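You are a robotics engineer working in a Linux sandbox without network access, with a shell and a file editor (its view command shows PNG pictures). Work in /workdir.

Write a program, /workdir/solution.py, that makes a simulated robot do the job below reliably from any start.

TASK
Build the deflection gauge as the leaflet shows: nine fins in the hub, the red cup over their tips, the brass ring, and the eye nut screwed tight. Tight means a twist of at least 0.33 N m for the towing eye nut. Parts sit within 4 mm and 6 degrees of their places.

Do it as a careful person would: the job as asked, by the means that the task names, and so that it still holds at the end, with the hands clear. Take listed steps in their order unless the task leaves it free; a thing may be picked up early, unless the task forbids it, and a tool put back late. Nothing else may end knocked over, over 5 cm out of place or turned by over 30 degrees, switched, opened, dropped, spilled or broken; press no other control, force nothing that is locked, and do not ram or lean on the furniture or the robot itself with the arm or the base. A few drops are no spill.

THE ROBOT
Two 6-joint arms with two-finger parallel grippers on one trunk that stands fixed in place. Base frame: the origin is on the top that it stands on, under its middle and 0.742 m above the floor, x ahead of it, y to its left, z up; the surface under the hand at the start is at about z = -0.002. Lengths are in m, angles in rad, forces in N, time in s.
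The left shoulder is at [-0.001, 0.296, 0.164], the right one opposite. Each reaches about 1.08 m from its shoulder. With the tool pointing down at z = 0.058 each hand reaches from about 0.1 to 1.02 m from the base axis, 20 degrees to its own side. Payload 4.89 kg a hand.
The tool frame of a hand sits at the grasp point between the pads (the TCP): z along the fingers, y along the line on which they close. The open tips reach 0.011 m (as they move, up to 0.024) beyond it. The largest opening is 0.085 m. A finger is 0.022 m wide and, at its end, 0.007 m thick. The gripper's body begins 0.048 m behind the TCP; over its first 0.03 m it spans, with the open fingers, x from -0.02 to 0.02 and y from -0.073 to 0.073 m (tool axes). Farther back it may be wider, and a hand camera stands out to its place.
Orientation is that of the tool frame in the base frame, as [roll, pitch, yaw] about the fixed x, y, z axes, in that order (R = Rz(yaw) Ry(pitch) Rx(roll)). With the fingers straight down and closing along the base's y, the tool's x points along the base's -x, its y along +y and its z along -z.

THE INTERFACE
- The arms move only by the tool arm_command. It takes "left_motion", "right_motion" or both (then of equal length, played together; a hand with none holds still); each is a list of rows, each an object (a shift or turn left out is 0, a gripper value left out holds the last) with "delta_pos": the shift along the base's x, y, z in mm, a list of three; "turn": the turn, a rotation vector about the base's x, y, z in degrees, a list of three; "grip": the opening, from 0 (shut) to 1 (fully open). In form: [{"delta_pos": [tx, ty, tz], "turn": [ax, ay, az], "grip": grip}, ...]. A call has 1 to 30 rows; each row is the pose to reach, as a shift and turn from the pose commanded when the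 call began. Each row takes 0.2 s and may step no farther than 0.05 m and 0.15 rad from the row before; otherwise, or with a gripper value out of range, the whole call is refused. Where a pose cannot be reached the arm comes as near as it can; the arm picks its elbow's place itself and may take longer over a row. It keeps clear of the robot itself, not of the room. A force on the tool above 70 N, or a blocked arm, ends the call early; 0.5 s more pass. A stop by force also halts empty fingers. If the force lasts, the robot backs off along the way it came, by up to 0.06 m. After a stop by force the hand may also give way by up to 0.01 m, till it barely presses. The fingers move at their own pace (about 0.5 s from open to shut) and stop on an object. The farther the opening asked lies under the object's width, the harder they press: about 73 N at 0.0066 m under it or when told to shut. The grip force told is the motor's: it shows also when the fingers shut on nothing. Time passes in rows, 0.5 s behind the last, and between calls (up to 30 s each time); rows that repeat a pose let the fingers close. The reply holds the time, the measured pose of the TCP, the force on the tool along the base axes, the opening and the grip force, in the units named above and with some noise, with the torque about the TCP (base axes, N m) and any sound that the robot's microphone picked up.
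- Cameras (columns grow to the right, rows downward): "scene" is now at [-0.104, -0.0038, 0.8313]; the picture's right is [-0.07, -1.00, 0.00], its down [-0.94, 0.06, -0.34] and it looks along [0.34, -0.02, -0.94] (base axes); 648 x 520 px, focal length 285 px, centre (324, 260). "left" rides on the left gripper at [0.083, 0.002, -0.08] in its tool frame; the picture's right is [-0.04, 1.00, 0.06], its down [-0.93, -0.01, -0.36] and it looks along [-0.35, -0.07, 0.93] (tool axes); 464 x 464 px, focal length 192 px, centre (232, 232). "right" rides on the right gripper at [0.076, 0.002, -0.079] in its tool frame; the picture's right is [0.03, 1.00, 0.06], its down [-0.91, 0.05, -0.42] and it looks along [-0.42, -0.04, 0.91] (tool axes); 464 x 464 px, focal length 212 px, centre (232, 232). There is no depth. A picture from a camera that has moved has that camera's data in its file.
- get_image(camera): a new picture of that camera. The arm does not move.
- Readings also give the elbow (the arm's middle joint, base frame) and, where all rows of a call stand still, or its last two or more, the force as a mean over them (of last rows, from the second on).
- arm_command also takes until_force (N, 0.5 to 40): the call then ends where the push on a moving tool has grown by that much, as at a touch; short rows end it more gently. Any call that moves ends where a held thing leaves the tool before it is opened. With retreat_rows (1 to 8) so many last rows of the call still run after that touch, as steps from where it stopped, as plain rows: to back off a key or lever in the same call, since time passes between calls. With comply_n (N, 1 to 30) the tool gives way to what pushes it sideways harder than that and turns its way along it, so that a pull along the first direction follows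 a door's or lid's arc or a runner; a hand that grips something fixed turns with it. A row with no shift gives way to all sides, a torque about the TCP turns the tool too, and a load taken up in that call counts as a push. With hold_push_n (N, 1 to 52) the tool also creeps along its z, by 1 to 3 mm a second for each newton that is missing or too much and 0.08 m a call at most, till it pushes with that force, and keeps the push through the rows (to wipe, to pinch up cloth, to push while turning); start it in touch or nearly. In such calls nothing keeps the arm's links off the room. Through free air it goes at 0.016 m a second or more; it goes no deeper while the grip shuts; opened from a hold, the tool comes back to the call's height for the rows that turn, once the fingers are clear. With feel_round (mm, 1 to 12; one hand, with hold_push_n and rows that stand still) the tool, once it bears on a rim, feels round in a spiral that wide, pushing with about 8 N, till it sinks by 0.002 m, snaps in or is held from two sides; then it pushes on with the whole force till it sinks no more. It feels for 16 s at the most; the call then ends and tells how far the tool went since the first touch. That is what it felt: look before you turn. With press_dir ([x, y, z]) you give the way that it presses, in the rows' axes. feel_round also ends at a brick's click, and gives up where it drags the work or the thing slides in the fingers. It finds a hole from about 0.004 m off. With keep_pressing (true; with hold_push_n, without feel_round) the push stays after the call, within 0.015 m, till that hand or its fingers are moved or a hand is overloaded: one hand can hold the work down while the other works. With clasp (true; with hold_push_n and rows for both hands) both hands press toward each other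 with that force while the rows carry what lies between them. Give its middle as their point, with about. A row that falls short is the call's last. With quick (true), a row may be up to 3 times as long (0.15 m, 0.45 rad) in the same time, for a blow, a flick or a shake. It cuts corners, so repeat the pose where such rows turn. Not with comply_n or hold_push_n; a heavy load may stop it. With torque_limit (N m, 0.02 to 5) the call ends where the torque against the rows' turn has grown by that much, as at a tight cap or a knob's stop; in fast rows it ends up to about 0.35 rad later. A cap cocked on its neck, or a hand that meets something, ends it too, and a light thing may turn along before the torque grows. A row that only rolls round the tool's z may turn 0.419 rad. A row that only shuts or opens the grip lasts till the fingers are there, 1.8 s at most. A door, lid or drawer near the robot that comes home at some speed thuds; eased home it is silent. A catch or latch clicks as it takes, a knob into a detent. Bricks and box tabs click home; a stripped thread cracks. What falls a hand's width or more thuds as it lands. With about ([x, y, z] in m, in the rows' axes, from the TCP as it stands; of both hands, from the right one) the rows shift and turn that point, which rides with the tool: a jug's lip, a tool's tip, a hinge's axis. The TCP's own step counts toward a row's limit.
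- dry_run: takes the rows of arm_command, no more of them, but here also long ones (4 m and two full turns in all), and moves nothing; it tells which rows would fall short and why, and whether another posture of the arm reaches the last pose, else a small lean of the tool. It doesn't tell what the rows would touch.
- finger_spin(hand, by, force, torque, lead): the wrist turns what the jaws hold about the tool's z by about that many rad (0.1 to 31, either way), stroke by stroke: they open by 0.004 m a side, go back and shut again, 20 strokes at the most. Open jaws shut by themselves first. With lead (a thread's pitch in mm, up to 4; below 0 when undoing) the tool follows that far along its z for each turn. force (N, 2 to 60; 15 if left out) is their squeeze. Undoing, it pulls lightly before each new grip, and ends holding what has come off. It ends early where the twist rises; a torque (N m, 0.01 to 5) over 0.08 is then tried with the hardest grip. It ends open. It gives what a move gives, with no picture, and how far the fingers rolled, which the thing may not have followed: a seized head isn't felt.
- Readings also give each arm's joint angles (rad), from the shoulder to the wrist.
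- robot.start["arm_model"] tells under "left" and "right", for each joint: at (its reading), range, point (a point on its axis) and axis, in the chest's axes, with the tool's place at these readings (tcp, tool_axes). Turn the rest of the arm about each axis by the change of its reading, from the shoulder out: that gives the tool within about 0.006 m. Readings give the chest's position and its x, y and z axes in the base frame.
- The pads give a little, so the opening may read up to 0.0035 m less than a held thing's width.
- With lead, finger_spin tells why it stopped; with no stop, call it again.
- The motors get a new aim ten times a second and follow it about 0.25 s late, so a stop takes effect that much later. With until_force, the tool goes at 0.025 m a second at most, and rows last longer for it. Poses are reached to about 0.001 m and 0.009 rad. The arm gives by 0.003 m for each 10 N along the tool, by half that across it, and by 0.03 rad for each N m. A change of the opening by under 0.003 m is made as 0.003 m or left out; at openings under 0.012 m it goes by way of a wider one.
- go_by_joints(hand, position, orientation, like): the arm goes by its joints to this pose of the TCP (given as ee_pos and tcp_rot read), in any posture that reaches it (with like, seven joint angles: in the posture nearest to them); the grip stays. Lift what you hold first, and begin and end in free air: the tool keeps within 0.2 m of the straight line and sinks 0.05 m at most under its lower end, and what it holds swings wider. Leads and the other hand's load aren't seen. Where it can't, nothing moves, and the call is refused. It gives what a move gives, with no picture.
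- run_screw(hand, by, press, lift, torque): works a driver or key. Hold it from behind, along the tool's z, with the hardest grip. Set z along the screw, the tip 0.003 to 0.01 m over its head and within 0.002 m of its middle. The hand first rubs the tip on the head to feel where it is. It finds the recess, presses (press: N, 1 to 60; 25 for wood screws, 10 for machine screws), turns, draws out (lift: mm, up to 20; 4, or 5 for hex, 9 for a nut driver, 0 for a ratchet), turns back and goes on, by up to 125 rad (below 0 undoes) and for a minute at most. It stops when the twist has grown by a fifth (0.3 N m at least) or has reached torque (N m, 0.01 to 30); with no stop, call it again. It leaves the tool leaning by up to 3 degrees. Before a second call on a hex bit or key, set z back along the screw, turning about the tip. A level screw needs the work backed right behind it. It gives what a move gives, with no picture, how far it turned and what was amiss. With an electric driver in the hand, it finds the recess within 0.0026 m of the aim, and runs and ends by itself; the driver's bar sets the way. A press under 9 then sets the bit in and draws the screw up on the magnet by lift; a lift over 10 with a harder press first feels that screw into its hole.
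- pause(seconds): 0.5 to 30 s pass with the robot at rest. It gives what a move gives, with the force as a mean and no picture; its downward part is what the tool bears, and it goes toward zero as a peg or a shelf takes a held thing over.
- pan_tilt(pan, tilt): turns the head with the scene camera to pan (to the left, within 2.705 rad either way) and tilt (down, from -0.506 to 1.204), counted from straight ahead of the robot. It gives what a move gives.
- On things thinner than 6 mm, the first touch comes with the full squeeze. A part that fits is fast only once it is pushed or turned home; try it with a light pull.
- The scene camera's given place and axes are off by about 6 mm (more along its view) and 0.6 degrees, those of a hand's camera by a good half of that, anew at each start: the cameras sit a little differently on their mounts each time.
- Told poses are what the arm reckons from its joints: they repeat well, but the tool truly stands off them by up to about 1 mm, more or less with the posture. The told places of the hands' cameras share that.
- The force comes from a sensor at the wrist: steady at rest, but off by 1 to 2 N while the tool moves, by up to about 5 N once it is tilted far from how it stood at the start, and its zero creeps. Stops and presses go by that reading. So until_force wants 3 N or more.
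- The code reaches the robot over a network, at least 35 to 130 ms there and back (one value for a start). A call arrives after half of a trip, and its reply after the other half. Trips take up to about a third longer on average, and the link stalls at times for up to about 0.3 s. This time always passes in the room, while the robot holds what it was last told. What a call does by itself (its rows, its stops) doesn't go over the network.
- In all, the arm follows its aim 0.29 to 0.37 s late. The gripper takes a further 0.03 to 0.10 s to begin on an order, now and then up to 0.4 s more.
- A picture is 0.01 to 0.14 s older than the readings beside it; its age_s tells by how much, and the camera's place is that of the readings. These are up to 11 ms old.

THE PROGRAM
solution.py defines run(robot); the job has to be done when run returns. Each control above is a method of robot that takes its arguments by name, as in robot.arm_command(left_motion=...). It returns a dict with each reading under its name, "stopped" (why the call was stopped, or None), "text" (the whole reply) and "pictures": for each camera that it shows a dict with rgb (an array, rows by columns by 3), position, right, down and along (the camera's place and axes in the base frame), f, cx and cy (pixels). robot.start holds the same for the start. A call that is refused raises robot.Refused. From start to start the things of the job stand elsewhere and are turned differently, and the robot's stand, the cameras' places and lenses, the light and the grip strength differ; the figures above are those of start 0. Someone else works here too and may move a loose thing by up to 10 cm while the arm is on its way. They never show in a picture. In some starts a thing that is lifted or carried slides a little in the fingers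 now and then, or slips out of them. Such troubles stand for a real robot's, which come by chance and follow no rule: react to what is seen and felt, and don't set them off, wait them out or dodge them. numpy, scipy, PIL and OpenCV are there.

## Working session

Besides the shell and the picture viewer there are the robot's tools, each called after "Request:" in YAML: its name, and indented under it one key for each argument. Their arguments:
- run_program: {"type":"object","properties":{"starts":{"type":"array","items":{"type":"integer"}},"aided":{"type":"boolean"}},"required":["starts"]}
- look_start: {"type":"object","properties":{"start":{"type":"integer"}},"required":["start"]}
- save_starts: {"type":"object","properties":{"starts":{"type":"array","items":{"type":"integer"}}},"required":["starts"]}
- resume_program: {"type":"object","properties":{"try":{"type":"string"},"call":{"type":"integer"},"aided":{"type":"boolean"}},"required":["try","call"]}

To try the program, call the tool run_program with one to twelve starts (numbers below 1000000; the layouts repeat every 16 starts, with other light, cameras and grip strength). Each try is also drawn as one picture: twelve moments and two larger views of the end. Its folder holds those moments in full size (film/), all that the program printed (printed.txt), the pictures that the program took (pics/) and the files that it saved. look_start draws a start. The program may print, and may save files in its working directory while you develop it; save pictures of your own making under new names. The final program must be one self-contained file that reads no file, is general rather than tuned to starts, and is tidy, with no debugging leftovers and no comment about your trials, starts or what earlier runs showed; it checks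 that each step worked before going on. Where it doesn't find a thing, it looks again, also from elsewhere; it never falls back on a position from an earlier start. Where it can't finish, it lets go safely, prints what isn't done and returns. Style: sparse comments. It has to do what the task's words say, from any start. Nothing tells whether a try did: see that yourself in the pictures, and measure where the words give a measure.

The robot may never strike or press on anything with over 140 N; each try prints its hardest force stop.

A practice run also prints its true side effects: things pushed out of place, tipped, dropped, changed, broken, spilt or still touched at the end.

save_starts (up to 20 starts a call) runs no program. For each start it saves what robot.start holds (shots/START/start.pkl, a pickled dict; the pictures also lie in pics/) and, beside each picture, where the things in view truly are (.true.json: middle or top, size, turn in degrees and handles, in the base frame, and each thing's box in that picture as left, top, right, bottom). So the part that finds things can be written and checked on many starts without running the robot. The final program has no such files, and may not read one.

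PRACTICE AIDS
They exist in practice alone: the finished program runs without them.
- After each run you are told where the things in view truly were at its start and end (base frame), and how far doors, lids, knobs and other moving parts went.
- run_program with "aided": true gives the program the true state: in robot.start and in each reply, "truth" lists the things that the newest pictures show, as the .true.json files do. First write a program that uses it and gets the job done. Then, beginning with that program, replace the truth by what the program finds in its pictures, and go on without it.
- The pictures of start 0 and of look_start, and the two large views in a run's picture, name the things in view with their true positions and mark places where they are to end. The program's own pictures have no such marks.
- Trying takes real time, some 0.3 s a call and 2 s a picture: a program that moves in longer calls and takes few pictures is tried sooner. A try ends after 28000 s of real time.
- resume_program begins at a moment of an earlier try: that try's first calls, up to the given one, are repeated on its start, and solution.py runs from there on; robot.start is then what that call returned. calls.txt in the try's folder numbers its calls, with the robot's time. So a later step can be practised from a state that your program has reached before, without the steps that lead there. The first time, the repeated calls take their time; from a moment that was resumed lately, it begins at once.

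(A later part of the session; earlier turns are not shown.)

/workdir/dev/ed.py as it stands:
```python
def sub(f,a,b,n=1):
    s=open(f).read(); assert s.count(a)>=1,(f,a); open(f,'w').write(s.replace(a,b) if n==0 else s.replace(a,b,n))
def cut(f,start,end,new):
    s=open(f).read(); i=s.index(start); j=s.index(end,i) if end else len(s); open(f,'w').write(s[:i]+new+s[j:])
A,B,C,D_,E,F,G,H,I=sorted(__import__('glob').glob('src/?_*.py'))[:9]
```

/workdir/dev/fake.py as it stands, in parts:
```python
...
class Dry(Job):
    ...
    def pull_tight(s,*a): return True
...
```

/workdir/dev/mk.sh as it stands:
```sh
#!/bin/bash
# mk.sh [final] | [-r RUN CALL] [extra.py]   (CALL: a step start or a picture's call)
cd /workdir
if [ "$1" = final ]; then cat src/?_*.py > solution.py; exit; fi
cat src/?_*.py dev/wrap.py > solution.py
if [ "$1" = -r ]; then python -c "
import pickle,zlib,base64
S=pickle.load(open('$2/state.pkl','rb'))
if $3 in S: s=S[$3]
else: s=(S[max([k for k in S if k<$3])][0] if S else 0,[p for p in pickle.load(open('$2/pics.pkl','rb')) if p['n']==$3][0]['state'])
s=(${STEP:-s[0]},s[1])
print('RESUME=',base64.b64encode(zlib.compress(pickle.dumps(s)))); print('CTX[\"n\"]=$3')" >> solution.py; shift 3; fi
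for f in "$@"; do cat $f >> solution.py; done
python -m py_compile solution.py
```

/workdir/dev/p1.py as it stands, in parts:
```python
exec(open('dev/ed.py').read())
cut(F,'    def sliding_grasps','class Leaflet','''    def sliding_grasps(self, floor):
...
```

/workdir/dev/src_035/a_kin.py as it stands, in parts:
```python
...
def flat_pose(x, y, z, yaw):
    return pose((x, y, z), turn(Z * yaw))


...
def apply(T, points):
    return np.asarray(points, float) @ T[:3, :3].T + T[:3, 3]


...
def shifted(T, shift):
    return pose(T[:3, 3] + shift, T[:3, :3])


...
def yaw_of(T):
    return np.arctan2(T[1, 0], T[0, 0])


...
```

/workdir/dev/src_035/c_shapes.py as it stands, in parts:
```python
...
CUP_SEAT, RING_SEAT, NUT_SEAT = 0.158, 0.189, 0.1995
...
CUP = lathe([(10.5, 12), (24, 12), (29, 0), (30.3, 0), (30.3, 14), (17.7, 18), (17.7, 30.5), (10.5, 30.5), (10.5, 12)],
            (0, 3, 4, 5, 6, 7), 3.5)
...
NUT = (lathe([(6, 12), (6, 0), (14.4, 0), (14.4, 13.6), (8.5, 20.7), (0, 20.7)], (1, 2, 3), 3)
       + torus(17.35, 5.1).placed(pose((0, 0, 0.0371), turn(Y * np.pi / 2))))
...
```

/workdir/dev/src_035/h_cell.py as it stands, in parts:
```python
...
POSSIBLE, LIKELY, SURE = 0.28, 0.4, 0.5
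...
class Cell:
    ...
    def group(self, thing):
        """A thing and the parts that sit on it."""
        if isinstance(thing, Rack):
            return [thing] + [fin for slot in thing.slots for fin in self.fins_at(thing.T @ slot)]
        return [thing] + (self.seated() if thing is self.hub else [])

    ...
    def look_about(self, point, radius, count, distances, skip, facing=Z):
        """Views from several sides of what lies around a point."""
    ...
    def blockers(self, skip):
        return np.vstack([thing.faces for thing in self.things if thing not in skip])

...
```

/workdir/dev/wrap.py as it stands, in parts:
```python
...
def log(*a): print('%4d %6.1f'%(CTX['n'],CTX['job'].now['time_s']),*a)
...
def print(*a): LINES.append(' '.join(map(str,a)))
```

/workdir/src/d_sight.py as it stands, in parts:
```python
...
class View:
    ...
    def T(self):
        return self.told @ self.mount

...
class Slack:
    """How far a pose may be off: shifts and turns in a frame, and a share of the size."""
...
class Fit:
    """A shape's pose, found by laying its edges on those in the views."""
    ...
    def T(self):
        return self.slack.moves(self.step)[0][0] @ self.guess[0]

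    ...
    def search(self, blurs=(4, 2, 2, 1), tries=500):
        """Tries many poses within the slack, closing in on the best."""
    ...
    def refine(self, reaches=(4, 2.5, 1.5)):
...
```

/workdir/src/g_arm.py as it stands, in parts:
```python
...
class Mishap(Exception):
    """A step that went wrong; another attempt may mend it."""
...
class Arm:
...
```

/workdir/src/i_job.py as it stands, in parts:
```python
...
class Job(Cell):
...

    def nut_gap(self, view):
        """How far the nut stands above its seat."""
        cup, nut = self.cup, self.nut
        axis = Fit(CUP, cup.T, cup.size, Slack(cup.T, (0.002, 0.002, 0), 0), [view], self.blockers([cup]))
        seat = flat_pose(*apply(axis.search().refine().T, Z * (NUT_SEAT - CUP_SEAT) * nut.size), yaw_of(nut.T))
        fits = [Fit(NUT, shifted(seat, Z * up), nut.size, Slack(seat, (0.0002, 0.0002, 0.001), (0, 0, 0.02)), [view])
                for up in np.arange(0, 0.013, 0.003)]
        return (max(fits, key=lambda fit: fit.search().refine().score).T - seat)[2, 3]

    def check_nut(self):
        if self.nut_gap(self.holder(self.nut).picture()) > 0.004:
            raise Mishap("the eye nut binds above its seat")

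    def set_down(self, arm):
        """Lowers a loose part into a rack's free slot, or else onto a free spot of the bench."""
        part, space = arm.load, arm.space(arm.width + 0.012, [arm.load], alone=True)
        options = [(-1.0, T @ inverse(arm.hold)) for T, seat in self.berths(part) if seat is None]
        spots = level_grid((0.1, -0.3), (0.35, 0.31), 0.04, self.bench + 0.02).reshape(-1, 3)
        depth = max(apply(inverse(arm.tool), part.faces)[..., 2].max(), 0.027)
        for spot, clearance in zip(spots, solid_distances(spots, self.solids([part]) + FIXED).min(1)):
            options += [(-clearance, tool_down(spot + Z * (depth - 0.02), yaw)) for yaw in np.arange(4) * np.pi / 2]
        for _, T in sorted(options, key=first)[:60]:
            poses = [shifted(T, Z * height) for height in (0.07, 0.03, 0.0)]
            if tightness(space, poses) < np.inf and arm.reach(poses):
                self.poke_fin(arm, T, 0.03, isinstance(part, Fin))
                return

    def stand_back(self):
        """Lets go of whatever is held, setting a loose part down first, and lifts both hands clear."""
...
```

```bash
cd /workdir && export OMP_NUM_THREADS=1 OPENBLAS_NUM_THREADS=1 && cat > /tmp/e.py <<'E'
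exec(open('dev/ed.py').read())
cut(I,"    def nut_gap(self, view):","    def set_down(",'''    def check_nut(self):
        """Lets go of the gauge and looks whether the nut has come down on the ring."""
        self.stand_back()
        cup, nut = self.cup, self.nut
        views = self.look_about(nut.centre, 0.02, 2, (0.18, 0.24, 0.32), self.group(self.hub), nut.T[:3, 0])
        axis = Fit(CUP, cup.T, cup.size, Slack(cup.T, (0.002, 0.002, 0.001), 0), views, self.blockers([cup]))
        seat = flat_pose(*apply(axis.search().refine().T, Z * (NUT_SEAT - CUP_SEAT) * nut.size), yaw_of(nut.T))
        slack = Slack(seat, (0.0003, 0.0003, 0.0015), (0, 0, 0.05))
        fits = [Fit(NUT, shifted(seat, Z * up), nut.size, slack, views) for up in (0, 0.004, 0.008, 0.012)]
        fit = max(fits, key=lambda fit: fit.search().refine().score)
        if fit.score < POSSIBLE or (fit.T - seat)[2, 3] > 0.004:
            raise Mishap("the eye nut is not seen to sit on the ring")

''')
E
python /tmp/e.py
cat > dev/x4.py <<'E'
# no steadying in about a third of the starts
_ts=Job.take_seated
def take_seated(s,choices):
    if isinstance(choices[0][0],Fin) and int(np.asarray(s.robot.start['pictures']['scene']['rgb'],np.int64).sum())%3==0:
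        log('Trouble NOSTEADY'); return False
    return _ts(s,choices)
Job.take_seated=take_seated
E
bash dev/mk.sh dev/x4.py; cat dev/ff.sh; time bash dev/ff.sh 2>&1 | tail -20
```

```text
export OMP_NUM_THREADS=1 OPENBLAS_NUM_THREADS=1
python dev/fake.py 0::2 > dev/f0.txt 2>&1 & python dev/fake.py 1::2 > dev/f1.txt 2>&1; wait; cat dev/f0.txt dev/f1.txt | cut -c1-230 | tail -${1:-20}
                            ~~~~~~~~~~~^^
  File "src/d_sight.py", line 274, in search
    rng, sighted = np.random.default_rng(0), list(self.sighted(max(50, 400 // len(self.views))))
                                                                       ~~~~^^~~~~~~~~~~~~~~~~
ZeroDivisionError: integer division or modulo by zero
The eye nut bears a twist of 1.00 N m.
Traceback (most recent call last):
  File "/workdir/dev/fake.py", line 54, in <module>
    for r in eval('SURV[%s]'%sys.argv[1]): play(make(r),r[14:])
                                           ~~~~^^^^^^^^^^^^^^^^
  File "/workdir/dev/fake.py", line 50, in play
    step(); j.notes.append('|')
    ~~~~^^
  File "src/i_job.py", line 400, in check_nut
    seat = flat_pose(*apply(axis.search().refine().T, Z * (NUT_SEAT - CUP_SEAT) * nut.size), yaw_of(nut.T))
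                            ~~~~~~~~~~~^^
  File "src/d_sight.py", line 274, in search
    rng, sighted = np.random.default_rng(0), list(self.sighted(max(50, 400 // len(self.views))))
                                                                       ~~~~^^~~~~~~~~~~~~~~~~
ZeroDivisionError: integer division or modulo by zero
real	0m15.708s
user	0m30.338s
sys	0m0.261s
```

```bash
cd /workdir && export OMP_NUM_THREADS=1 OPENBLAS_NUM_THREADS=1 && cat dev/fake.py && grep -n "len(.*views" src/*.py
```

```text
# kinematic stand-in: planning only, perception = belief
import sys,glob,pickle,time,traceback
for f in sorted(glob.glob('src/?_*.py')): exec(compile(open(f).read(),f,'exec'))
np.set_printoptions(precision=3,suppress=True,linewidth=200)
class Fake:
    class Refused(Exception): pass
    def __init__(s,last):
        s.q={h:np.delete(last[h+'_joint angles'],2) for h in HANDS}; s.w={h:.016 for h in HANDS}; s.t=0; s.calls=0; s.start=s.reply(); s.want={}
    def reply(s,stopped=None):
        r={'stopped':stopped,'time_s':s.t,'text':''}
        for h in HANDS:
            T=tool_at(h,s.q[h]); r.update({h+'_ee_pos':T[:3,3],h+'_tcp_rot':Rotation.from_matrix(T[:3,:3]).as_euler('xyz'),h+'_joint angles':np.insert(s.q[h],2,0),h+'_width':s.w[h],h+'_contact_force':np.zeros(3),h+'_moment':np.zeros(3)})
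        return r
    def poses(s,kw):
        h=[k for k in kw if k.endswith('_motion')][0][:-7]; A=tool_at(h,s.q[h]); rows=kw[h+'_motion']; assert len(rows)<=30,len(rows)
        return h,[A]+[pose(A[:3,3]+np.array(r['delta_pos'])*MM,turn(np.radians(r['turn']))@A[:3,:3]) for r in rows],rows
    def dry_run(s,**kw):
        h,P,_=s.poses(kw); return {'text':'every row' if all(joints_for(h,T) is not None for T in P[1:]) else 'no'}
    def arm_command(s,**kw):
        h,P,rows=s.poses(kw); s.calls+=1; s.t+=.2*len(rows)+.6
        g=np.array([gap(A,B) for A,B in zip(P,P[1:])]).max(0); assert g[0]<=.05 and g[1]<=.42,g
        s.q[h]=joints_for(h,P[-1]); assert s.q[h] is not None
        if 'grip' in rows[-1]: s.w[h]=rows[-1]['grip']*FULL_OPEN or s.want[h]
        return s.reply()
class Dry(Job):
    def sight(s,t,v): return True
    def measure_hold(s,*a): pass
    def trim_hold(s,*a): pass
    def slid(s,a,v): return a.load
    def catch_thread(s,arm,home,mouth,_): arm.move(shifted(home,Z*.003)); u=arm.roll_left; s.roll(arm,u/2); s.roll(arm,u/2); return True
    def roll(s,*a,**k): super().roll(*a,**k); return 'torque_limit' not in k
    def pull_tight(s,*a): return True
    def lower(s,arm,home,heights,force): arm.move(home); s.now['stopped']='x'; return 0.
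    def take(s,arm,t,g,*x):
        s.robot.want[arm.hand]=g.width; r=super().take(arm,t,g,*x); s.notes.append('%s%s%s'%(arm.hand[0].upper(),'%.1f'%g.cost if g.cost else '','' if r else '!')); return r
Arm.picture=lambda s:None
SURV=sorted(glob.glob('runs/01[45]_*'),key=lambda r:int(r.split('start')[1])%16)
def make(r):
    z,th,last=pickle.load(open(r+'/scene.pkl','rb')); j=Dry(Fake(last)); j.bench=z; j.notes=[]
    for k,T,s,slots in th:
        t=Rack(T,s,slots) if k=='Rack' else globals()[k](T,s); j.things.append(t)
        if k=='Leaflet': j.bounds=BOUNDS+t.surroundings()
        if k=='Fin': j.fins.append(t)
        elif k in('Hub','Cup','Ring','Nut'): setattr(j,k.lower(),t)
    return j
def play(j,name):
    t0=time.time(); h0=j.hub.T[:2,3].copy(); ok=True
    try:
        for n,step in j.steps()[1:]+[('back',j.stand_back)]:
            step(); j.notes.append('|')
    except Mishap as e: j.notes.append('FAIL %s: %s'%(n,e)); ok=False
    print(name,h0,j.hub.T[:2,3],''.join(j.notes),'sim %d calls %d cpu %d'%(j.robot.t,j.robot.calls,time.time()-t0),flush=True); return ok
if __name__=='__main__':
    for r in eval('SURV[%s]'%sys.argv[1]): play(make(r),r[14:])
src/d_sight.py:182:    for a, b in itertools.combinations(range(len(views)), 2):
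src/d_sight.py:274:        rng, sighted = np.random.default_rng(0), list(self.sighted(max(50, 400 // len(self.views))))
src/f_things.py:224:    return fit.score * min(1.0, fit.count / (35 + 15 * len(fit.views))) + colour
```

```bash
cd /workdir && export OMP_NUM_THREADS=1 OPENBLAS_NUM_THREADS=1 && cat > /tmp/e.py <<'E'
exec(open('dev/ed.py').read())
sub(D_,"max(50, 400 // len(self.views))","400 // np.clip(len(self.views), 1, 8)")
sub('dev/fake.py',"    def pull_tight(s,*a): return True\n","""    def pull_tight(s,*a): return True
    def check_nut(s):
        import types
        s.stand_back(); Arm.picture=lambda a:types.SimpleNamespace(eye=apply(a.tool,a.CAMERA))
        V=s.look_about(s.nut.centre,0.02,2,(0.18,0.24,0.32),s.group(s.hub),s.nut.T[:3,0]); s.notes.append('views%d'%len(V)); Arm.picture=lambda a:None
""")
sub('dev/fake.py',"Arm.picture=lambda s:None\n","Arm.picture=lambda s:None\n_p=print\ndef print(*a,**k):\n    if 'bears a twist' not in str(a[:1]): _p(*a,**k)\n")
E
python /tmp/e.py; time bash dev/ff.sh 2>&1 | tail -20; awk 'length>120{print FILENAME": "FNR}' src/*.py; bash dev/mk.sh dev/x4.py
```

```text
0 [0.188 0.033] [0.188 0.033] |L|L0.2|L0.2|L0.2|L0.2|L0.2|L0.5|R0.2|R0.2|R|L|R-0.2LR0.4|views2|| sim 454 calls 195 cpu 14
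18 [0.193 0.017] [0.193 0.017] |L|L0.2|L0.2|L0.2|L0.2|L0.2|R0.2|R0.2|R0.2|R0.4|L|L-0.2RL|views2|| sim 434 calls 189 cpu 14
4 [0.13  0.126] [0.13  0.126] |R|R0.2|L0.2|L0.5|L0.2|R0.5|R0.2|R1.6|RL|R|R|L-0.2RL|views2|| sim 444 calls 200 cpu 16
6 [0.208 0.123] [0.208 0.123] |L|L0.2|R0.7|R0.2|R0.2|R0.2|R|L0.5|L0.2|L0.4|L0.4|R-0.2LR|views2|| sim 423 calls 185 cpu 15
8 [ 0.114 -0.026] [0.18 0.06] R|R|R0.2|L0.2|R0.2|R0.2|R0.2|R0.2|R0.2|R|L0.4|R|L-0.2RL0.4|views2|| sim 469 calls 205 cpu 16
10 [ 0.128 -0.007] [ 0.19 -0.01] L|L|L0.2|L0.7|L0.5|L0.2|L0.2|L0.2|R0.7|R0.2|R0.4|L|L0.8RL|views2|| sim 456 calls 197 cpu 14
13 [0.214 0.123] [0.2  0.11] L|R0.8|R1.1|R0.2|R0.2|R0.5|R|R0.5|R0.2|R|R|R|R-0.2LR|views2|| sim 402 calls 183 cpu 11
15 [0.133 0.015] [0.18 0.02] L|L|L0.2|L0.2|L0.2|L|R0.5|R0.2|R0.2|R0.2|R0.4|L|L0.0RL|views2|| sim 426 calls 197 cpu 14
1 [0.158 0.007] [0.19 0.01] L|L|L0.7|L0.7|L0.2|L0.7|L|R0.2|R0.2|R0.2|R|L|L0.2RL|views2|| sim 450 calls 201 cpu 14
3 [0.148 0.101] [0.148 0.101] |R|R0.2|R0.2|R0.2|L0.2|L0.5|L0.2|L0.2|R0.5|R|L|L-0.2RL0.7|views2|| sim 427 calls 191 cpu 14
5 [ 0.126 -0.011] [0.19 0.03] L|L|L0.2|L0.2|L0.2|L0.2|L0.5|L0.2|L0.2|R|R|R0.4|LRL|views2|| sim 465 calls 207 cpu 14
7 [0.092 0.191] [0.15 0.11] L|L|L0.7|L0.7|R0.7|R0.7|L0.2|L0.2|L0.7|L2.3|R|R|R-0.2LR|views2|| sim 471 calls 202 cpu 13
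9 [ 0.112 -0.002] [ 0.18 -0.06] L|L|L0.5|L0.2|L0.2|R0.2|R0.2|L0.2|L0.2|L0.5|R|R|L0.2RL|views2|| sim 440 calls 194 cpu 14
11 [0.148 0.043] [0.18 0.04] L|L|L0.2|L0.2|L0.2|L0.2|L0.2|R0.2|R0.2|R0.5|L|L0.4|R0.1LR|views2|| sim 438 calls 199 cpu 13
14 [0.184 0.006] [0.19 0.01] L|L|L0.2|L0.2|L0.5|L0.2|L0.2|R0.2|R0.2|R0.2|R|L|R-0.2LR|views2|| sim 446 calls 197 cpu 13
real	1m58.225s
user	3m35.242s
sys	0m0.627s
```

Request:
run_program:
  starts: [85,81,90,91,93,94,95,96,98,99,100,104]
  aided: false

```text
start 85: the program ran to its end; ended at 6439 s after 2002 calls; force stops 0; side effects: none; picture: runs/036_start85/film.png
truly, at the start (base frame, m): gauge hub and shaft middle [0.115, -0.014, 0.098], turned 12.0 degrees; gauge fin middle [0.234, 0.257, 0.081], turned -6.0 degrees; gauge fin middle [0.23, 0.216, 0.081], turned -6.0 degrees; gauge fin middle [0.226, 0.175, 0.081], turned -6.0 degrees; gauge fin middle [0.222, 0.134, 0.081], turned -6.0 degrees; gauge fin middle [0.218, 0.093, 0.081], turned -6.0 degrees; gauge fin middle [0.152, -0.087, 0.081], turned -19.0 degrees; gauge fin middle [0.139, -0.126, 0.081], turned -19.0 degrees; gauge fin middle [0.13, -0.166, 0.081], turned -19.0 degrees; gauge fin middle [0.118, -0.205, 0.081], turned -20.0 degrees; red fin cup middle [-0.01, 0.241, 0.012], turned -166.0 degrees; brass thrust ring middle [-0.03, -0.181, 0.003], turned 76.0 degrees; towing eye nut middle [0.216, -0.098, 0.008], turned 10.0 degrees; leaflet middle [0.4, 0.074, 0.133], turned -86.0 degrees; duct tape middle [0.472, -0.435, 0.024], turned -68.0 degrees; lid middle [0.585, -0.829, 0.152], turned -71.0 degrees
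truly, at the end (base frame, m): gauge hub and shaft middle [0.241, -0.16, 0.098], turned -173.0 degrees; gauge fin middle [0.211, -0.132, 0.081], turned 137.0 degrees; gauge fin middle [0.236, -0.119, 0.081], turned 97.0 degrees; gauge fin middle [0.26, -0.197, 0.081], turned -63.0 degrees; gauge fin middle [0.232, -0.2, 0.081], turned -103.0 degrees; gauge fin middle [0.208, -0.185, 0.081], turned -142.0 degrees; gauge fin middle [0.2, -0.158, 0.081], turned 177.0 degrees; gauge fin middle [0.281, -0.148, 0.081], turned 18.0 degrees; gauge fin middle [0.279, -0.176, 0.081], turned -23.0 degrees; gauge fin middle [0.264, -0.125, 0.081], turned 57.0 degrees; red fin cup middle [0.24, -0.16, 0.161], turned 11.0 degrees; brass thrust ring middle [0.24, -0.16, 0.18], turned 112.0 degrees; towing eye nut middle [0.241, -0.16, 0.214], turned 55.0 degrees; leaflet middle [0.402, 0.075, 0.133], turned -85.0 degrees; wooden fin holder middle [0.116, -0.144, 0.013], turned -109.0 degrees; wooden fin holder middle [0.211, 0.177, 0.013], turned -96.0 degrees
slips 1 leant 0 e way for the eye nut. 7.9 Trouble NOSTEADY  the eye nut does not get tight. 9.9 Trouble NOSTEADY  the eye nut does not get tight. 2.2 Trouble NOSTEADY  the eye nut does not get tight. 5.1 Trouble NOSTEADY  the eye nut does not get tight. 8.8 Trouble NOSTEADY  the eye nut does not get tight. 1.2 Trouble NOSTEADY  the eye nut does not get tight. 9.2 Trouble NOSTEADY  the eye nut does not get tight. 1996 6431.4 FAILED tightening the eye nut

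start 81: the program ran to its end; ended at 856 s after 403 calls; force stops 0; side effects: none; picture: runs/036_start81/film.png
truly, at the start (base frame, m): gauge hub and shaft middle [0.158, 0.007, 0.104], turned 157.0 degrees; gauge fin middle [0.186, 0.372, 0.086], turned 5.0 degrees; gauge fin middle [0.19, 0.328, 0.086], turned 5.0 degrees; gauge fin middle [0.195, 0.283, 0.086], turned 5.0 degrees; gauge fin middle [0.199, 0.239, 0.086], turned 5.0 degrees; gauge fin middle [0.203, 0.195, 0.086], turned 5.0 degrees; gauge fin middle [0.176, -0.123, 0.086], turned 15.0 degrees; gauge fin middle [0.188, -0.166, 0.086], turned 15.0 degrees; gauge fin middle [0.199, -0.21, 0.086], turned 15.0 degrees; gauge fin middle [0.21, -0.253, 0.086], turned 15.0 degrees; red fin cup middle [0.03, 0.221, 0.012], turned -69.0 degrees; brass thrust ring middle [0.043, -0.23, 0.001], turned 119.0 degrees; towing eye nut middle [0.249, -0.312, 0.006], turned -153.0 degrees; duct tape middle [0.535, -0.386, 0.02], turned -65.0 degrees; leaflet middle [0.412, -0.036, 0.12], turned -87.0 degrees; wooden fin holder middle [0.178, -0.192, 0.013], turned -75.0 degrees
truly, at the end (base frame, m): gauge hub and shaft middle [0.189, 0.012, 0.104], turned 154.0 degrees; gauge fin middle [0.214, -0.027, 0.086], turned -56.0 degrees; gauge fin middle [0.183, -0.034, 0.086], turned -96.0 degrees; gauge fin middle [0.155, -0.019, 0.086], turned -137.0 degrees; gauge fin middle [0.178, 0.056, 0.086], turned 104.0 degrees; gauge fin middle [0.209, 0.053, 0.086], turned 66.0 degrees; gauge fin middle [0.233, -0.002, 0.086], turned -16.0 degrees; gauge fin middle [0.231, 0.029, 0.086], turned 24.0 degrees; gauge fin middle [0.153, 0.039, 0.086], turned 144.0 degrees; gauge fin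 middle [0.143, 0.01, 0.086], turned -176.0 degrees; red fin cup middle [0.189, 0.012, 0.173], turned -99.0 degrees; brass thrust ring middle [0.189, 0.011, 0.194], turned 135.0 degrees; towing eye nut middle [0.189, 0.012, 0.231], turned -122.0 degrees; leaflet middle [0.412, -0.036, 0.12], turned -87.0 degrees; wooden fin holder middle [0.179, 0.282, 0.013], turned -85.0 degrees; wooden fin holder middle [0.178, -0.192, 0.013], turned -75.0 degrees
slips 0 leant 0 2.5 DONE

start 90: the program ran to its end; ended at 7504 s after 2206 calls; force stops 0; side effects: none; picture: runs/036_start90/film.png
truly, at the start (base frame, m): 
truly, at the end (base frame, m): gauge hub and shaft middle [0.16, 0.077, 0.1], turned -88.0 degrees; gauge fin middle [0.115, 0.076, 0.082], turned -178.0 degrees; gauge fin middle [0.127, 0.047, 0.082], turned -138.0 degrees; gauge fin middle [0.201, 0.093, 0.082], turned 22.0 degrees; gauge fin middle [0.182, 0.039, 0.082], turned -58.0 degrees; gauge fin middle [0.153, 0.033, 0.082], turned -98.0 degrees; gauge fin middle [0.201, 0.062, 0.082], turned -18.0 degrees; gauge fin middle [0.181, 0.115, 0.082], turned 62.0 degrees; gauge fin middle [0.15, 0.12, 0.082], turned 102.0 degrees; gauge fin middle [0.125, 0.104, 0.082], turned 142.0 degrees; red fin cup middle [0.16, 0.077, 0.167], turned -176.0 degrees; brass thrust ring middle [0.16, 0.076, 0.188], turned 7.0 degrees; towing eye nut middle [0.16, 0.077, 0.224], turned -95.0 degrees; wooden fin holder middle [0.258, 0.171, 0.011], turned -94.0 degrees; leaflet middle [0.464, -0.061, 0.13], turned -95.0 degrees
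slips 0 leant 0 ut does not get tight. 7.1 Trouble NOSTEADY  the eye nut does not get tight. 1.9 Trouble NOSTEADY  the eye nut does not get tight. 1.1 Trouble NOSTEADY  the eye nut does not get tight. 3.3 Trouble NOSTEADY  the eye nut does not get tight. 6.8 Trouble NOSTEADY  the eye nut does not get tight. 4.2 Trouble NOSTEADY  the eye nut does not get tight. 5.5 Trouble NOSTEADY  the eye nut does not get tight. 2200 7495.4 FAILED tightening the eye nut

start 91: the program ran to its end; ended at 8291 s after 2640 calls; force stops 0; side effects: none; picture: runs/036_start91/film.png
truly, at the start (base frame, m): 
truly, at the end (base frame, m): gauge hub and shaft middle [0.246, 0.021, 0.094], turned -152.0 degrees; gauge fin middle [0.253, 0.06, 0.077], turned 78.0 degrees; gauge fin middle [0.276, 0.047, 0.077], turned 38.0 degrees; gauge fin middle [0.286, 0.019, 0.077], turned -2.0 degrees; gauge fin middle [0.276, -0.006, 0.077], turned -42.0 degrees; gauge fin middle [0.251, -0.019, 0.077], turned -82.0 degrees; gauge fin middle [0.226, 0.056, 0.077], turned 118.0 degrees; gauge fin middle [0.208, 0.036, 0.077], turned 158.0 degrees; gauge fin middle [0.207, 0.009, 0.077], turned -162.0 degrees; gauge fin middle [0.224, -0.014, 0.077], turned -121.0 degrees; red fin cup middle [0.246, 0.021, 0.155], turned -131.0 degrees; brass thrust ring middle [0.246, 0.021, 0.174], turned -24.0 degrees; towing eye nut middle [0.246, 0.021, 0.207], turned -24.0 degrees; leaflet middle [0.456, 0.031, 0.14], turned -87.0 degrees; wooden fin holder middle [0.176, -0.167, 0.012], turned -91.0 degrees
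slips 0 leant 0 ut does not get tight. 0.8 Trouble NOSTEADY  the eye nut does not get tight. 8.3 Trouble NOSTEADY  the eye nut does not get tight. 0.4 Trouble NOSTEADY  the eye nut does not get tight. 3.3 Trouble NOSTEADY  the eye nut does not get tight. 7.9 Trouble NOSTEADY  the eye nut does not get tight. 7.4 Trouble NOSTEADY  the eye nut does not get tight. 3.9 Trouble NOSTEADY  the eye nut does not get tight. 2634 8283.4 FAILED tightening the eye nut

start 93: the program ran to its end; ended at 961 s after 441 calls; force stops 0; side effects: none; picture: runs/036_start93/film.png
truly, at the start (base frame, m): gauge hub and shaft middle [0.214, 0.124, 0.091], turned -102.0 degrees; gauge fin middle [0.354, -0.158, 0.075], turned -103.0 degrees; gauge fin middle [0.318, -0.141, 0.075], turned -103.0 degrees; gauge fin middle [0.28, -0.132, 0.075], turned -103.0 degrees; gauge fin middle [0.242, -0.124, 0.075], turned -103.0 degrees; gauge fin middle [0.203, -0.116, 0.075], turned -103.0 degrees; gauge fin middle [0.029, 0.085, 0.075], turned 166.0 degrees; gauge fin middle [0.038, 0.123, 0.075], turned 166.0 degrees; gauge fin middle [0.047, 0.161, 0.075], turned 166.0 degrees; gauge fin middle [0.056, 0.199, 0.075], turned 166.0 degrees; red fin cup middle [0.164, -0.035, 0.01], turned 22.0 degrees; brass thrust ring middle [0.179, 0.286, 0.001], turned 159.0 degrees; towing eye nut middle [0.319, 0.195, 0.005], turned 67.0 degrees
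truly, at the end (base frame, m): gauge hub and shaft middle [0.201, 0.109, 0.091], turned -104.0 degrees; gauge fin middle [0.184, 0.073, 0.075], turned -115.0 degrees; gauge fin middle [0.212, 0.071, 0.075], turned -73.0 degrees; gauge fin middle [0.234, 0.086, 0.075], turned -35.0 degrees; gauge fin middle [0.165, 0.092, 0.075], turned -155.0 degrees; gauge fin middle [0.241, 0.113, 0.075], turned 5.0 degrees; gauge fin middle [0.204, 0.148, 0.075], turned 85.0 degrees; gauge fin middle [0.162, 0.119, 0.075], turned 165.0 degrees; gauge fin middle [0.229, 0.137, 0.075], turned 45.0 degrees; gauge fin middle [0.178, 0.141, 0.075], turned 125.0 degrees; red fin cup middle [0.2, 0.109, 0.151], turned 26.0 degrees; brass thrust ring middle [0.2, 0.109, 0.169], turned 162.0 degrees; towing eye nut middle [0.201, 0.109, 0.202], turned 65.0 degrees; wooden fin holder middle [0.277, -0.119, 0.011], turned 168.0 degrees; wooden fin holder middle [0.056, 0.139, 0.011], turned 76.0 degrees
slips 0 leant 0 9.3 DONE

start 94: the simulator could not run this start; take another

start 95: the program ran to its end; ended at 7720 s after 2237 calls; force stops 0; side effects: none; picture: runs/036_start95/film.png
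truly, at the start (base frame, m): 
truly, at the end (base frame, m): gauge hub and shaft middle [0.185, 0.024, 0.091], turned -25.0 degrees; gauge fin middle [0.191, 0.062, 0.075], turned 85.0 degrees; gauge fin middle [0.163, 0.056, 0.075], turned 125.0 degrees; gauge fin middle [0.213, 0.051, 0.075], turned 45.0 degrees; gauge fin middle [0.225, 0.027, 0.075], turned 5.0 degrees; gauge fin middle [0.217, 0.001, 0.075], turned -36.0 degrees; gauge fin middle [0.147, 0.034, 0.075], turned 165.0 degrees; gauge fin middle [0.149, 0.009, 0.075], turned -155.0 degrees; gauge fin middle [0.17, -0.012, 0.075], turned -115.0 degrees; gauge fin middle [0.195, -0.014, 0.075], turned -75.0 degrees; red fin cup middle [0.184, 0.024, 0.151], turned -36.0 degrees; brass thrust ring middle [0.184, 0.024, 0.169], turned 171.0 degrees; towing eye nut middle [0.185, 0.024, 0.201], turned 81.0 degrees; wooden fin holder middle [0.195, 0.298, 0.011], turned -92.0 degrees; leaflet middle [0.44, -0.086, 0.133], turned -91.0 degrees
slips 0 leant 0 ut does not get tight. 4.8 Trouble NOSTEADY  the eye nut does not get tight. 3.4 Trouble NOSTEADY  the eye nut does not get tight. 9.4 Trouble NOSTEADY  the eye nut does not get tight. 6.7 Trouble NOSTEADY  the eye nut does not get tight. 3.0 Trouble NOSTEADY  the eye nut does not get tight. 8.3 Trouble NOSTEADY  the eye nut does not get tight. 4.0 Trouble NOSTEADY  the eye nut does not get tight. 2231 7711.1 FAILED tightening the eye nut

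start 96: the program ran to its end; ended at 993 s after 462 calls; force stops 0; side effects: none; picture: runs/036_start96/film.png
truly, at the start (base frame, m): gauge hub and shaft middle [0.189, 0.033, 0.104], turned -23.0 degrees; gauge fin middle [0.247, 0.32, 0.086], turned 0.0 degrees; gauge fin middle [0.247, 0.277, 0.086], turned 0.0 degrees; gauge fin middle [0.247, 0.233, 0.086], turned 0.0 degrees; gauge fin middle [0.247, 0.19, 0.086], turned 3.0 degrees; gauge fin middle [0.247, 0.146, 0.086], turned 0.0 degrees; gauge fin middle [0.289, -0.121, 0.086], turned 5.0 degrees; gauge fin middle [0.293, -0.164, 0.086], turned 5.0 degrees; gauge fin middle [0.297, -0.208, 0.086], turned 5.0 degrees; gauge fin middle [0.301, -0.251, 0.086], turned 5.0 degrees; red fin cup middle [0.03, 0.274, 0.014], turned 112.0 degrees; towing eye nut middle [0.305, -0.371, 0.008], turned 132.0 degrees; leaflet middle [0.476, -0.035, 0.127], turned -85.0 degrees; duct tape middle [0.637, -0.437, 0.021], turned 59.0 degrees; wooden fin holder middle [0.279, -0.187, 0.015], turned -85.0 degrees
truly, at the end (base frame, m): gauge hub and shaft middle [0.188, 0.033, 0.104], turned -24.0 degrees; gauge fin middle [0.148, 0.014, 0.086], turned -155.0 degrees; gauge fin middle [0.2, -0.01, 0.086], turned -75.0 degrees; gauge fin middle [0.17, -0.007, 0.086], turned -115.0 degrees; gauge fin middle [0.192, 0.077, 0.086], turned 86.0 degrees; gauge fin middle [0.219, 0.065, 0.086], turned 46.0 degrees; gauge fin middle [0.163, 0.069, 0.086], turned 125.0 degrees; gauge fin middle [0.145, 0.045, 0.086], turned 165.0 degrees; gauge fin middle [0.232, 0.036, 0.086], turned 5.0 degrees; gauge fin middle [0.224, 0.007, 0.086], turned -34.0 degrees; red fin cup middle [0.188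, 0.033, 0.172], turned 92.0 degrees; brass thrust ring middle [0.189, 0.033, 0.192], turned 42.0 degrees; towing eye nut middle [0.188, 0.033, 0.228], turned -73.0 degrees; wooden fin holder middle [0.232, 0.233, 0.015], turned -90.0 degrees; leaflet middle [0.476, -0.035, 0.127], turned -85.0 degrees; wooden fin holder middle [0.279, -0.187, 0.015], turned -85.0 degrees
slips 0 leant 0 1.0 DONE

start 98: the program ran to its end; ended at 1202 s after 613 calls; force stops 0; side effects: none; picture: runs/036_start98/film.png
truly, at the start (base frame, m): gauge hub and shaft middle [0.193, 0.017, 0.097], turned -164.0 degrees; gauge fin middle [0.161, 0.319, 0.08], turned 1.0 degrees; gauge fin middle [0.164, 0.278, 0.08], turned 3.0 degrees; gauge fin middle [0.166, 0.237, 0.08], turned 3.0 degrees; gauge fin middle [0.168, 0.196, 0.08], turned 3.0 degrees; gauge fin middle [0.17, 0.155, 0.08], turned 3.0 degrees; gauge fin middle [0.28, -0.082, 0.08], turned -22.0 degrees; gauge fin middle [0.264, -0.12, 0.08], turned -22.0 degrees; gauge fin middle [0.248, -0.158, 0.08], turned -22.0 degrees; gauge fin middle [0.233, -0.196, 0.08], turned -22.0 degrees; red fin cup middle [0.038, 0.184, 0.012], turned 132.0 degrees; brass thrust ring middle [0.177, -0.247, 0.002], turned 150.0 degrees; towing eye nut middle [0.072, -0.204, 0.007], turned 5.0 degrees; leaflet middle [0.458, 0.05, 0.122], turned -71.0 degrees; duct tape middle [0.519, -0.526, 0.019], turned -109.0 degrees; wooden fin holder middle [0.243, -0.133, 0.013], turned -112.0 degrees
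truly, at the end (base frame, m): gauge hub and shaft middle [0.192, 0.018, 0.097], turned -168.0 degrees; gauge fin middle [0.231, 0.033, 0.08], turned 21.0 degrees; gauge fin middle [0.232, 0.004, 0.08], turned -19.0 degrees; gauge fin middle [0.213, -0.018, 0.08], turned -59.0 degrees; gauge fin middle [0.16, 0.045, 0.08], turned 142.0 degrees; gauge fin middle [0.212, 0.055, 0.08], turned 64.0 degrees; gauge fin middle [0.185, 0.059, 0.08], turned 102.0 degrees; gauge fin middle [0.151, 0.018, 0.08], turned -179.0 degrees; gauge fin middle [0.161, -0.009, 0.08], turned -138.0 degrees; gauge fin middle [0.186, -0.022, 0.08], turned -99.0 degrees; red fin cup middle [0.193, 0.019, 0.16], turned 147.0 degrees; brass thrust ring middle [0.193, 0.018, 0.18], turned 165.0 degrees; towing eye nut middle [0.192, 0.018, 0.214], turned -91.0 degrees; leaflet middle [0.458, 0.05, 0.122], turned -71.0 degrees; wooden fin holder middle [0.151, 0.237, 0.013], turned -87.0 degrees; wooden fin holder middle [0.243, -0.133, 0.013], turned -112.0 degrees
slips 2 leant 0  the fin does not go into its place. 0.0 DONE

start 99: the program ran to its end; ended at 853 s after 373 calls; force stops 0; side effects: none; picture: runs/036_start99/film.png
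truly, at the start (base frame, m): gauge hub and shaft middle [0.148, 0.101, 0.094], turned 149.0 degrees; gauge fin middle [0.171, -0.162, 0.076], turned 167.0 degrees; gauge fin middle [0.181, -0.121, 0.076], turned 167.0 degrees; gauge fin middle [0.19, -0.08, 0.076], turned 167.0 degrees; gauge fin middle [0.2, -0.039, 0.076], turned 167.0 degrees; gauge fin middle [0.21, 0.002, 0.076], turned 164.0 degrees; gauge fin middle [0.204, 0.183, 0.076], turned 167.0 degrees; gauge fin middle [0.214, 0.224, 0.076], turned 167.0 degrees; gauge fin middle [0.223, 0.265, 0.076], turned 167.0 degrees; gauge fin middle [0.232, 0.306, 0.076], turned 167.0 degrees; red fin cup middle [0.015, 0.255, 0.006], turned -177.0 degrees; brass thrust ring middle [0.11, -0.229, -0.004], turned 70.0 degrees; towing eye nut middle [0.276, -0.224, 0.001], turned -34.0 degrees; leaflet middle [0.435, 0.053, 0.12], turned -93.0 degrees; enamel mug middle [0.579, 0.449, 0.029], turned -94.0 degrees
truly, at the end (base frame, m): gauge hub and shaft middle [0.146, 0.101, 0.094], turned 146.0 degrees; gauge fin middle [0.17, 0.136, 0.076], turned 56.0 degrees; gauge fin middle [0.142, 0.143, 0.076], turned 96.0 degrees; gauge fin middle [0.165, 0.062, 0.076], turned -64.0 degrees; gauge fin middle [0.136, 0.059, 0.076], turned -104.0 degrees; gauge fin middle [0.104, 0.104, 0.076], turned 176.0 degrees; gauge fin middle [0.116, 0.131, 0.076], turned 136.0 degrees; gauge fin middle [0.112, 0.075, 0.076], turned -143.0 degrees; gauge fin middle [0.185, 0.083, 0.076], turned -24.0 degrees; gauge fin middle [0.188, 0.114, 0.076], turned 19.0 degrees; red fin cup middle [0.147, 0.1, 0.159], turned 154.0 degrees; brass thrust ring middle [0.147, 0.101, 0.179], turned 86.0 degrees; towing eye nut middle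 [0.146, 0.101, 0.213], turned -54.0 degrees; leaflet middle [0.435, 0.053, 0.12], turned -93.0 degrees; wooden fin holder middle [0.233, 0.241, 0.007], turned 77.0 degrees; wooden fin holder middle [0.205, -0.083, 0.007], turned 77.0 degrees
slips 0 leant 0 1.6 DONE

start 100: the program ran to its end; ended at 1093 s after 499 calls; force stops 0; side effects: none; picture: runs/036_start100/film.png
truly, at the start (base frame, m): gauge hub and shaft middle [0.13, 0.126, 0.088], turned 2.0 degrees; gauge fin middle [0.183, -0.15, 0.072], turned -140.0 degrees; gauge fin middle [0.158, -0.12, 0.072], turned -140.0 degrees; gauge fin middle [0.133, -0.091, 0.072], turned -140.0 degrees; gauge fin middle [0.107, -0.061, 0.072], turned -140.0 degrees; gauge fin middle [0.082, -0.032, 0.072], turned -140.0 degrees; gauge fin middle [0.202, 0.248, 0.072], turned 177.0 degrees; gauge fin middle [0.205, 0.286, 0.072], turned 177.0 degrees; gauge fin middle [0.207, 0.325, 0.072], turned 177.0 degrees; gauge fin middle [0.209, 0.364, 0.072], turned 177.0 degrees; brass thrust ring middle [0.268, -0.088, -0.002], turned 0.0 degrees; towing eye nut middle [0.063, -0.242, 0.003], turned -142.0 degrees; leaflet middle [0.458, 0.065, 0.134], turned -96.0 degrees; wooden fin holder middle [0.22, 0.305, 0.008], turned 87.0 degrees; wooden fin holder middle [0.143, -0.082, 0.008], turned 130.0 degrees
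truly, at the end (base frame, m): gauge hub and shaft middle [0.129, 0.125, 0.088], turned 0.0 degrees; gauge fin middle [0.129, 0.085, 0.072], turned -90.0 degrees; gauge fin middle [0.104, 0.095, 0.072], turned -130.0 degrees; gauge fin middle [0.09, 0.118, 0.072], turned -170.0 degrees; gauge fin middle [0.168, 0.118, 0.072], turned -10.0 degrees; gauge fin middle [0.142, 0.162, 0.072], turned 70.0 degrees; gauge fin middle [0.115, 0.162, 0.072], turned 110.0 degrees; gauge fin middle [0.095, 0.145, 0.072], turned 150.0 degrees; gauge fin middle [0.154, 0.095, 0.072], turned -50.0 degrees; gauge fin middle [0.162, 0.145, 0.072], turned 33.0 degrees; red fin cup middle [0.129, 0.125, 0.147], turned -85.0 degrees; brass thrust ring middle [0.129, 0.125, 0.166], turned 3.0 degrees; towing eye nut middle [0.129, 0.125, 0.198], turned -149.0 degrees; leaflet middle [0.458, 0.065, 0.134], turned -96.0 degrees; wooden fin holder middle [0.22, 0.305, 0.008], turned 87.0 degrees; wooden fin holder middle [0.143, -0.082, 0.008], turned 130.0 degrees
slips 0 leant 0 9.6 DONE

start 104: the program ran to its end; ended at 994 s after 462 calls; force stops 0; side effects: none; picture: runs/036_start104/film.png
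truly, at the start (base frame, m): gauge hub and shaft middle [0.115, -0.025, 0.096], turned -175.0 degrees; gauge fin middle [0.237, -0.029, 0.08], turned 5.0 degrees; gauge fin middle [0.241, -0.069, 0.08], turned 5.0 degrees; gauge fin middle [0.244, -0.109, 0.08], turned 5.0 degrees; gauge fin middle [0.248, -0.149, 0.08], turned 5.0 degrees; gauge fin middle [0.252, -0.189, 0.08], turned 5.0 degrees; gauge fin middle [0.188, 0.287, 0.08], turned -11.0 degrees; gauge fin middle [0.18, 0.247, 0.08], turned -11.0 degrees; gauge fin middle [0.173, 0.208, 0.08], turned -11.0 degrees; gauge fin middle [0.165, 0.168, 0.08], turned -11.0 degrees; red fin cup middle [-0.058, 0.208, 0.012], turned 100.0 degrees; brass thrust ring middle [0.309, -0.255, 0.003], turned -51.0 degrees; towing eye nut middle [0.16, -0.285, 0.008], turned 86.0 degrees; duct tape middle [0.562, -0.381, 0.022], turned -133.0 degrees; leaflet middle [0.432, 0.079, 0.139], turned -87.0 degrees
truly, at the end (base frame, m): gauge hub and shaft middle [0.176, 0.063, 0.096], turned -179.0 degrees; gauge fin middle [0.212, 0.043, 0.08], turned -30.0 degrees; gauge fin middle [0.202, 0.094, 0.08], turned 52.0 degrees; gauge fin middle [0.139, 0.044, 0.08], turned -149.0 degrees; gauge fin middle [0.16, 0.025, 0.08], turned -109.0 degrees; gauge fin middle [0.19, 0.024, 0.08], turned -70.0 degrees; gauge fin middle [0.135, 0.071, 0.08], turned 170.0 degrees; gauge fin middle [0.149, 0.094, 0.08], turned 132.0 degrees; gauge fin middle [0.175, 0.105, 0.08], turned 91.0 degrees; gauge fin middle [0.217, 0.07, 0.08], turned 11.0 degrees; red fin cup middle [0.176, 0.063, 0.158], turned 50.0 degrees; brass thrust ring middle [0.176, 0.063, 0.177], turned -13.0 degrees; towing eye nut middle [0.176, 0.063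, 0.211], turned 159.0 degrees; leaflet middle [0.432, 0.079, 0.139], turned -87.0 degrees; wooden fin holder middle [0.162, 0.23, 0.013], turned -101.0 degrees; wooden fin holder middle [0.23, -0.11, 0.013], turned -85.0 degrees
slips 0 leant 0 2.4 DONE
```

```bash
cd /workdir && for s in 85 90 91 95; do echo == $s; grep -n "roll 0.05" runs/036_start$s/log.txt | sed -n '1,3p;8,10p;30,32p' | cut -c1-170; done; echo; grep -n "Trouble\|STEP" runs/036_start85/log.txt | cut -c1-160 | head -30; grep -n "Trouble" runs/036_start98/log.txt | cut -c1-160
```

```text
== 85
338:1307 4256.9   roll 0.05 True h -2.4 F [-1.7  0.  -1. ] M [-0.04 -0.02  0.11] w 9.6
339:1308 4258.2   roll 0.05 True h -2.5 F [-0.9 -0.4 -0.6] M [ 0.01 -0.08  0.13] w 9.6
340:1309 4259.6   roll 0.05 True h -2.5 F [-1.3  0.  -0.9] M [-0.01 -0.13  0.13] w 9.6
345:1314 4266.7   roll 0.05 True h -2.6 F [-0.7  0.1 -1. ] M [-0.04 -0.07  0.14] w 9.6
346:1315 4268.1   roll 0.05 True h -2.6 F [-0.9  0.1 -0.8] M [-0.02 -0.1   0.13] w 9.6
347:1316 4269.4   roll 0.05 True h -2.6 F [-0.6  0.  -0.7] M [-0.04 -0.05  0.12] w 9.6
367:1336 4296.9   roll 0.05 True h -2.4 F [ 0.   0.3 -0.8] M [-0.09  0.01  0.14] w 9.6
368:1337 4298.3   roll 0.05 True h -2.4 F [-0.9  0.2 -1.1] M [-0.06 -0.11  0.15] w 9.6
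369:1338 4299.7   roll 0.05 True h -2.4 F [-0.9  0.1 -1.3] M [-0.05 -0.09  0.15] w 9.6
== 90
508:2009 6917.4   roll 0.05 True h -1.8 F [0.4 0.  2.5] M [0.05 0.   0.13] w 10.4
509:2010 6918.7   roll 0.05 True h -1.8 F [0.7 1.1 2.3] M [ 0.02 -0.01  0.14] w 10.4
510:2011 6920.0   roll 0.05 True h -1.7 F [0.5 1.1 1.7] M [0.05 0.04 0.13] w 10.4
515:2016 6926.7   roll 0.05 True h -1.9 F [0.4 1.1 1.8] M [-0.04  0.    0.17] w 10.4
516:2017 6928.1   roll 0.05 True h -1.9 F [1.4 0.6 2.6] M [0.03 0.02 0.15] w 10.4
517:2018 6929.4   roll 0.05 True h -1.9 F [0.9 1.  1.6] M [-0.04  0.    0.18] w 10.4
537:2038 6956.2   roll 0.05 True h -1.9 F [-0.9  1.1  0.9] M [-0.04  0.07  0.16] w 10.4
538:2039 6957.6   roll 0.05 True h -1.9 F [0.7 1.  0.8] M [-0.04  0.05  0.18] w 10.4
539:2040 6958.9   roll 0.05 True h -1.8 F [-0.5  0.9  1. ] M [-0.04  0.1   0.17] w 10.4
== 91
172: 561 1578.0   roll 0.05 True h -2.2 F [-1.2 -0.3  0.2] M [ 0.02 -0.09  0.13] w 9.7
173: 562 1579.3   roll 0.05 True h -2.2 F [-1.2 -0.3 -0.2] M [ 0.04 -0.13  0.14] w 9.7
174: 563 1580.7   roll 0.05 True h -2.2 F [-0.8 -0.4 -0.3] M [ 0.02 -0.12  0.14] w 9.7
179: 568 1587.5   roll 0.05 True h -2.1 F [-0.5  0.5  0.4] M [-0.06 -0.05  0.15] w 9.7
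180: 569 1588.8   roll 0.05 True h -2.1 F [-1.   0.3 -0.3] M [-0.07 -0.14  0.11] w 9.7
181: 570 1590.2   roll 0.05 True h -2.1 F [-0.9  0.  -0.4] M [-0.04 -0.14  0.13] w 9.7
201: 590 1617.4   roll 0.05 True h -1.9 F [-0.3 -0.1  0.1] M [ 0.03 -0.01  0.15] w 9.7
202: 591 1618.8   roll 0.05 True h -1.9 F [-0.7  0.3  0. ] M [-0.04 -0.08  0.13] w 9.7
203: 592 1620.2   roll 0.05 True h -1.9 F [-0.9  0.2 -0.1] M [-0.05 -0.12  0.13] w 9.7
== 95
276:1065 3537.2   roll 0.05 True h -2.4 F [ 0.6  1.1 -0.7] M [-0.05  0.08  0.07] w 9.1
277:1066 3538.6   roll 0.05 True h -2.4 F [ 0.3  0.5 -1.1] M [-0.01  0.07  0.09] w 9.1
278:1067 3540.0   roll 0.05 True h -2.4 F [ 0.7  0.5 -1.1] M [-0.02  0.13  0.08] w 9.1
283:1072 3547.0   roll 0.05 True h -2.4 F [ 0.7  0.6 -1.1] M [-0.06  0.14  0.04] w 9.1
284:1073 3548.4   roll 0.05 True h -2.4 F [ 2.4  0.7 -0.8] M [-0.11  0.17  0.06] w 9.1
285:1074 3549.8   roll 0.05 True h -2.1 F [ 0.2  0.5 -0.7] M [-0.19  0.06  0.05] w 9.1
305:1094 3577.8   roll 0.05 True h -2.0 F [ 0.8  1.  -1.3] M [-0.05  0.11  0.09] w 9.1
306:1095 3579.2   roll 0.05 True h -2.0 F [-0.1  1.  -1.4] M [-0.07  0.    0.1 ] w 9.1
307:1096 3580.7   roll 0.05 True h -2.0 F [ 0.6  1.3 -1.3] M [-0.12  0.04  0.1 ] w 9.1

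1:   0    0.0 STEP finding the parts cpu 0
6:  32   60.5 STEP making room around the hub cpu 74
9:  44  114.7 STEP fin 1 cpu 75
21:  70  156.8 STEP fin 2 cpu 78
29:  86  185.8 STEP fin 3 cpu 80
41: 110  229.2 STEP fin 4 cpu 84
53: 140  280.8 STEP fin 5 cpu 86
61: 159  322.5 STEP fin 6 cpu 88
73: 191  386.7 STEP fin 7 cpu 90
81: 210  432.6 STEP fin 8 cpu 91
89: 230  471.1 STEP fin 9 cpu 92
97: 249  507.4 STEP the red cup cpu 93
105: 269  545.0 STEP the brass ring cpu 95
117: 298  598.7 STEP tightening the eye nut cpu 98
125:Trouble: the eye nut slipped out of the fingers.
135:Trouble: the hub had to make way for the eye nut.
148: 401  827.9 Trouble NOSTEADY
189:Trouble: the eye nut does not get tight.
190: 601 1579.9 Trouble NOSTEADY
231:Trouble: the eye nut does not get tight.
232: 801 2332.2 Trouble NOSTEADY
273:Trouble: the eye nut does not get tight.
274:1001 3085.1 Trouble NOSTEADY
315:Trouble: the eye nut does not get tight.
316:1201 3838.8 Trouble NOSTEADY
485:Trouble: the eye nut does not get tight.
486:1531 4811.2 Trouble NOSTEADY
592:Trouble: the eye nut does not get tight.
593:1796 5679.2 Trouble NOSTEADY
634:Trouble: the eye nut does not get tight.
40:Trouble: the fin slipped out of the fingers.
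147:Trouble: the fin does not go into its place.
195:Trouble: the eye nut slipped out of the fingers.
```

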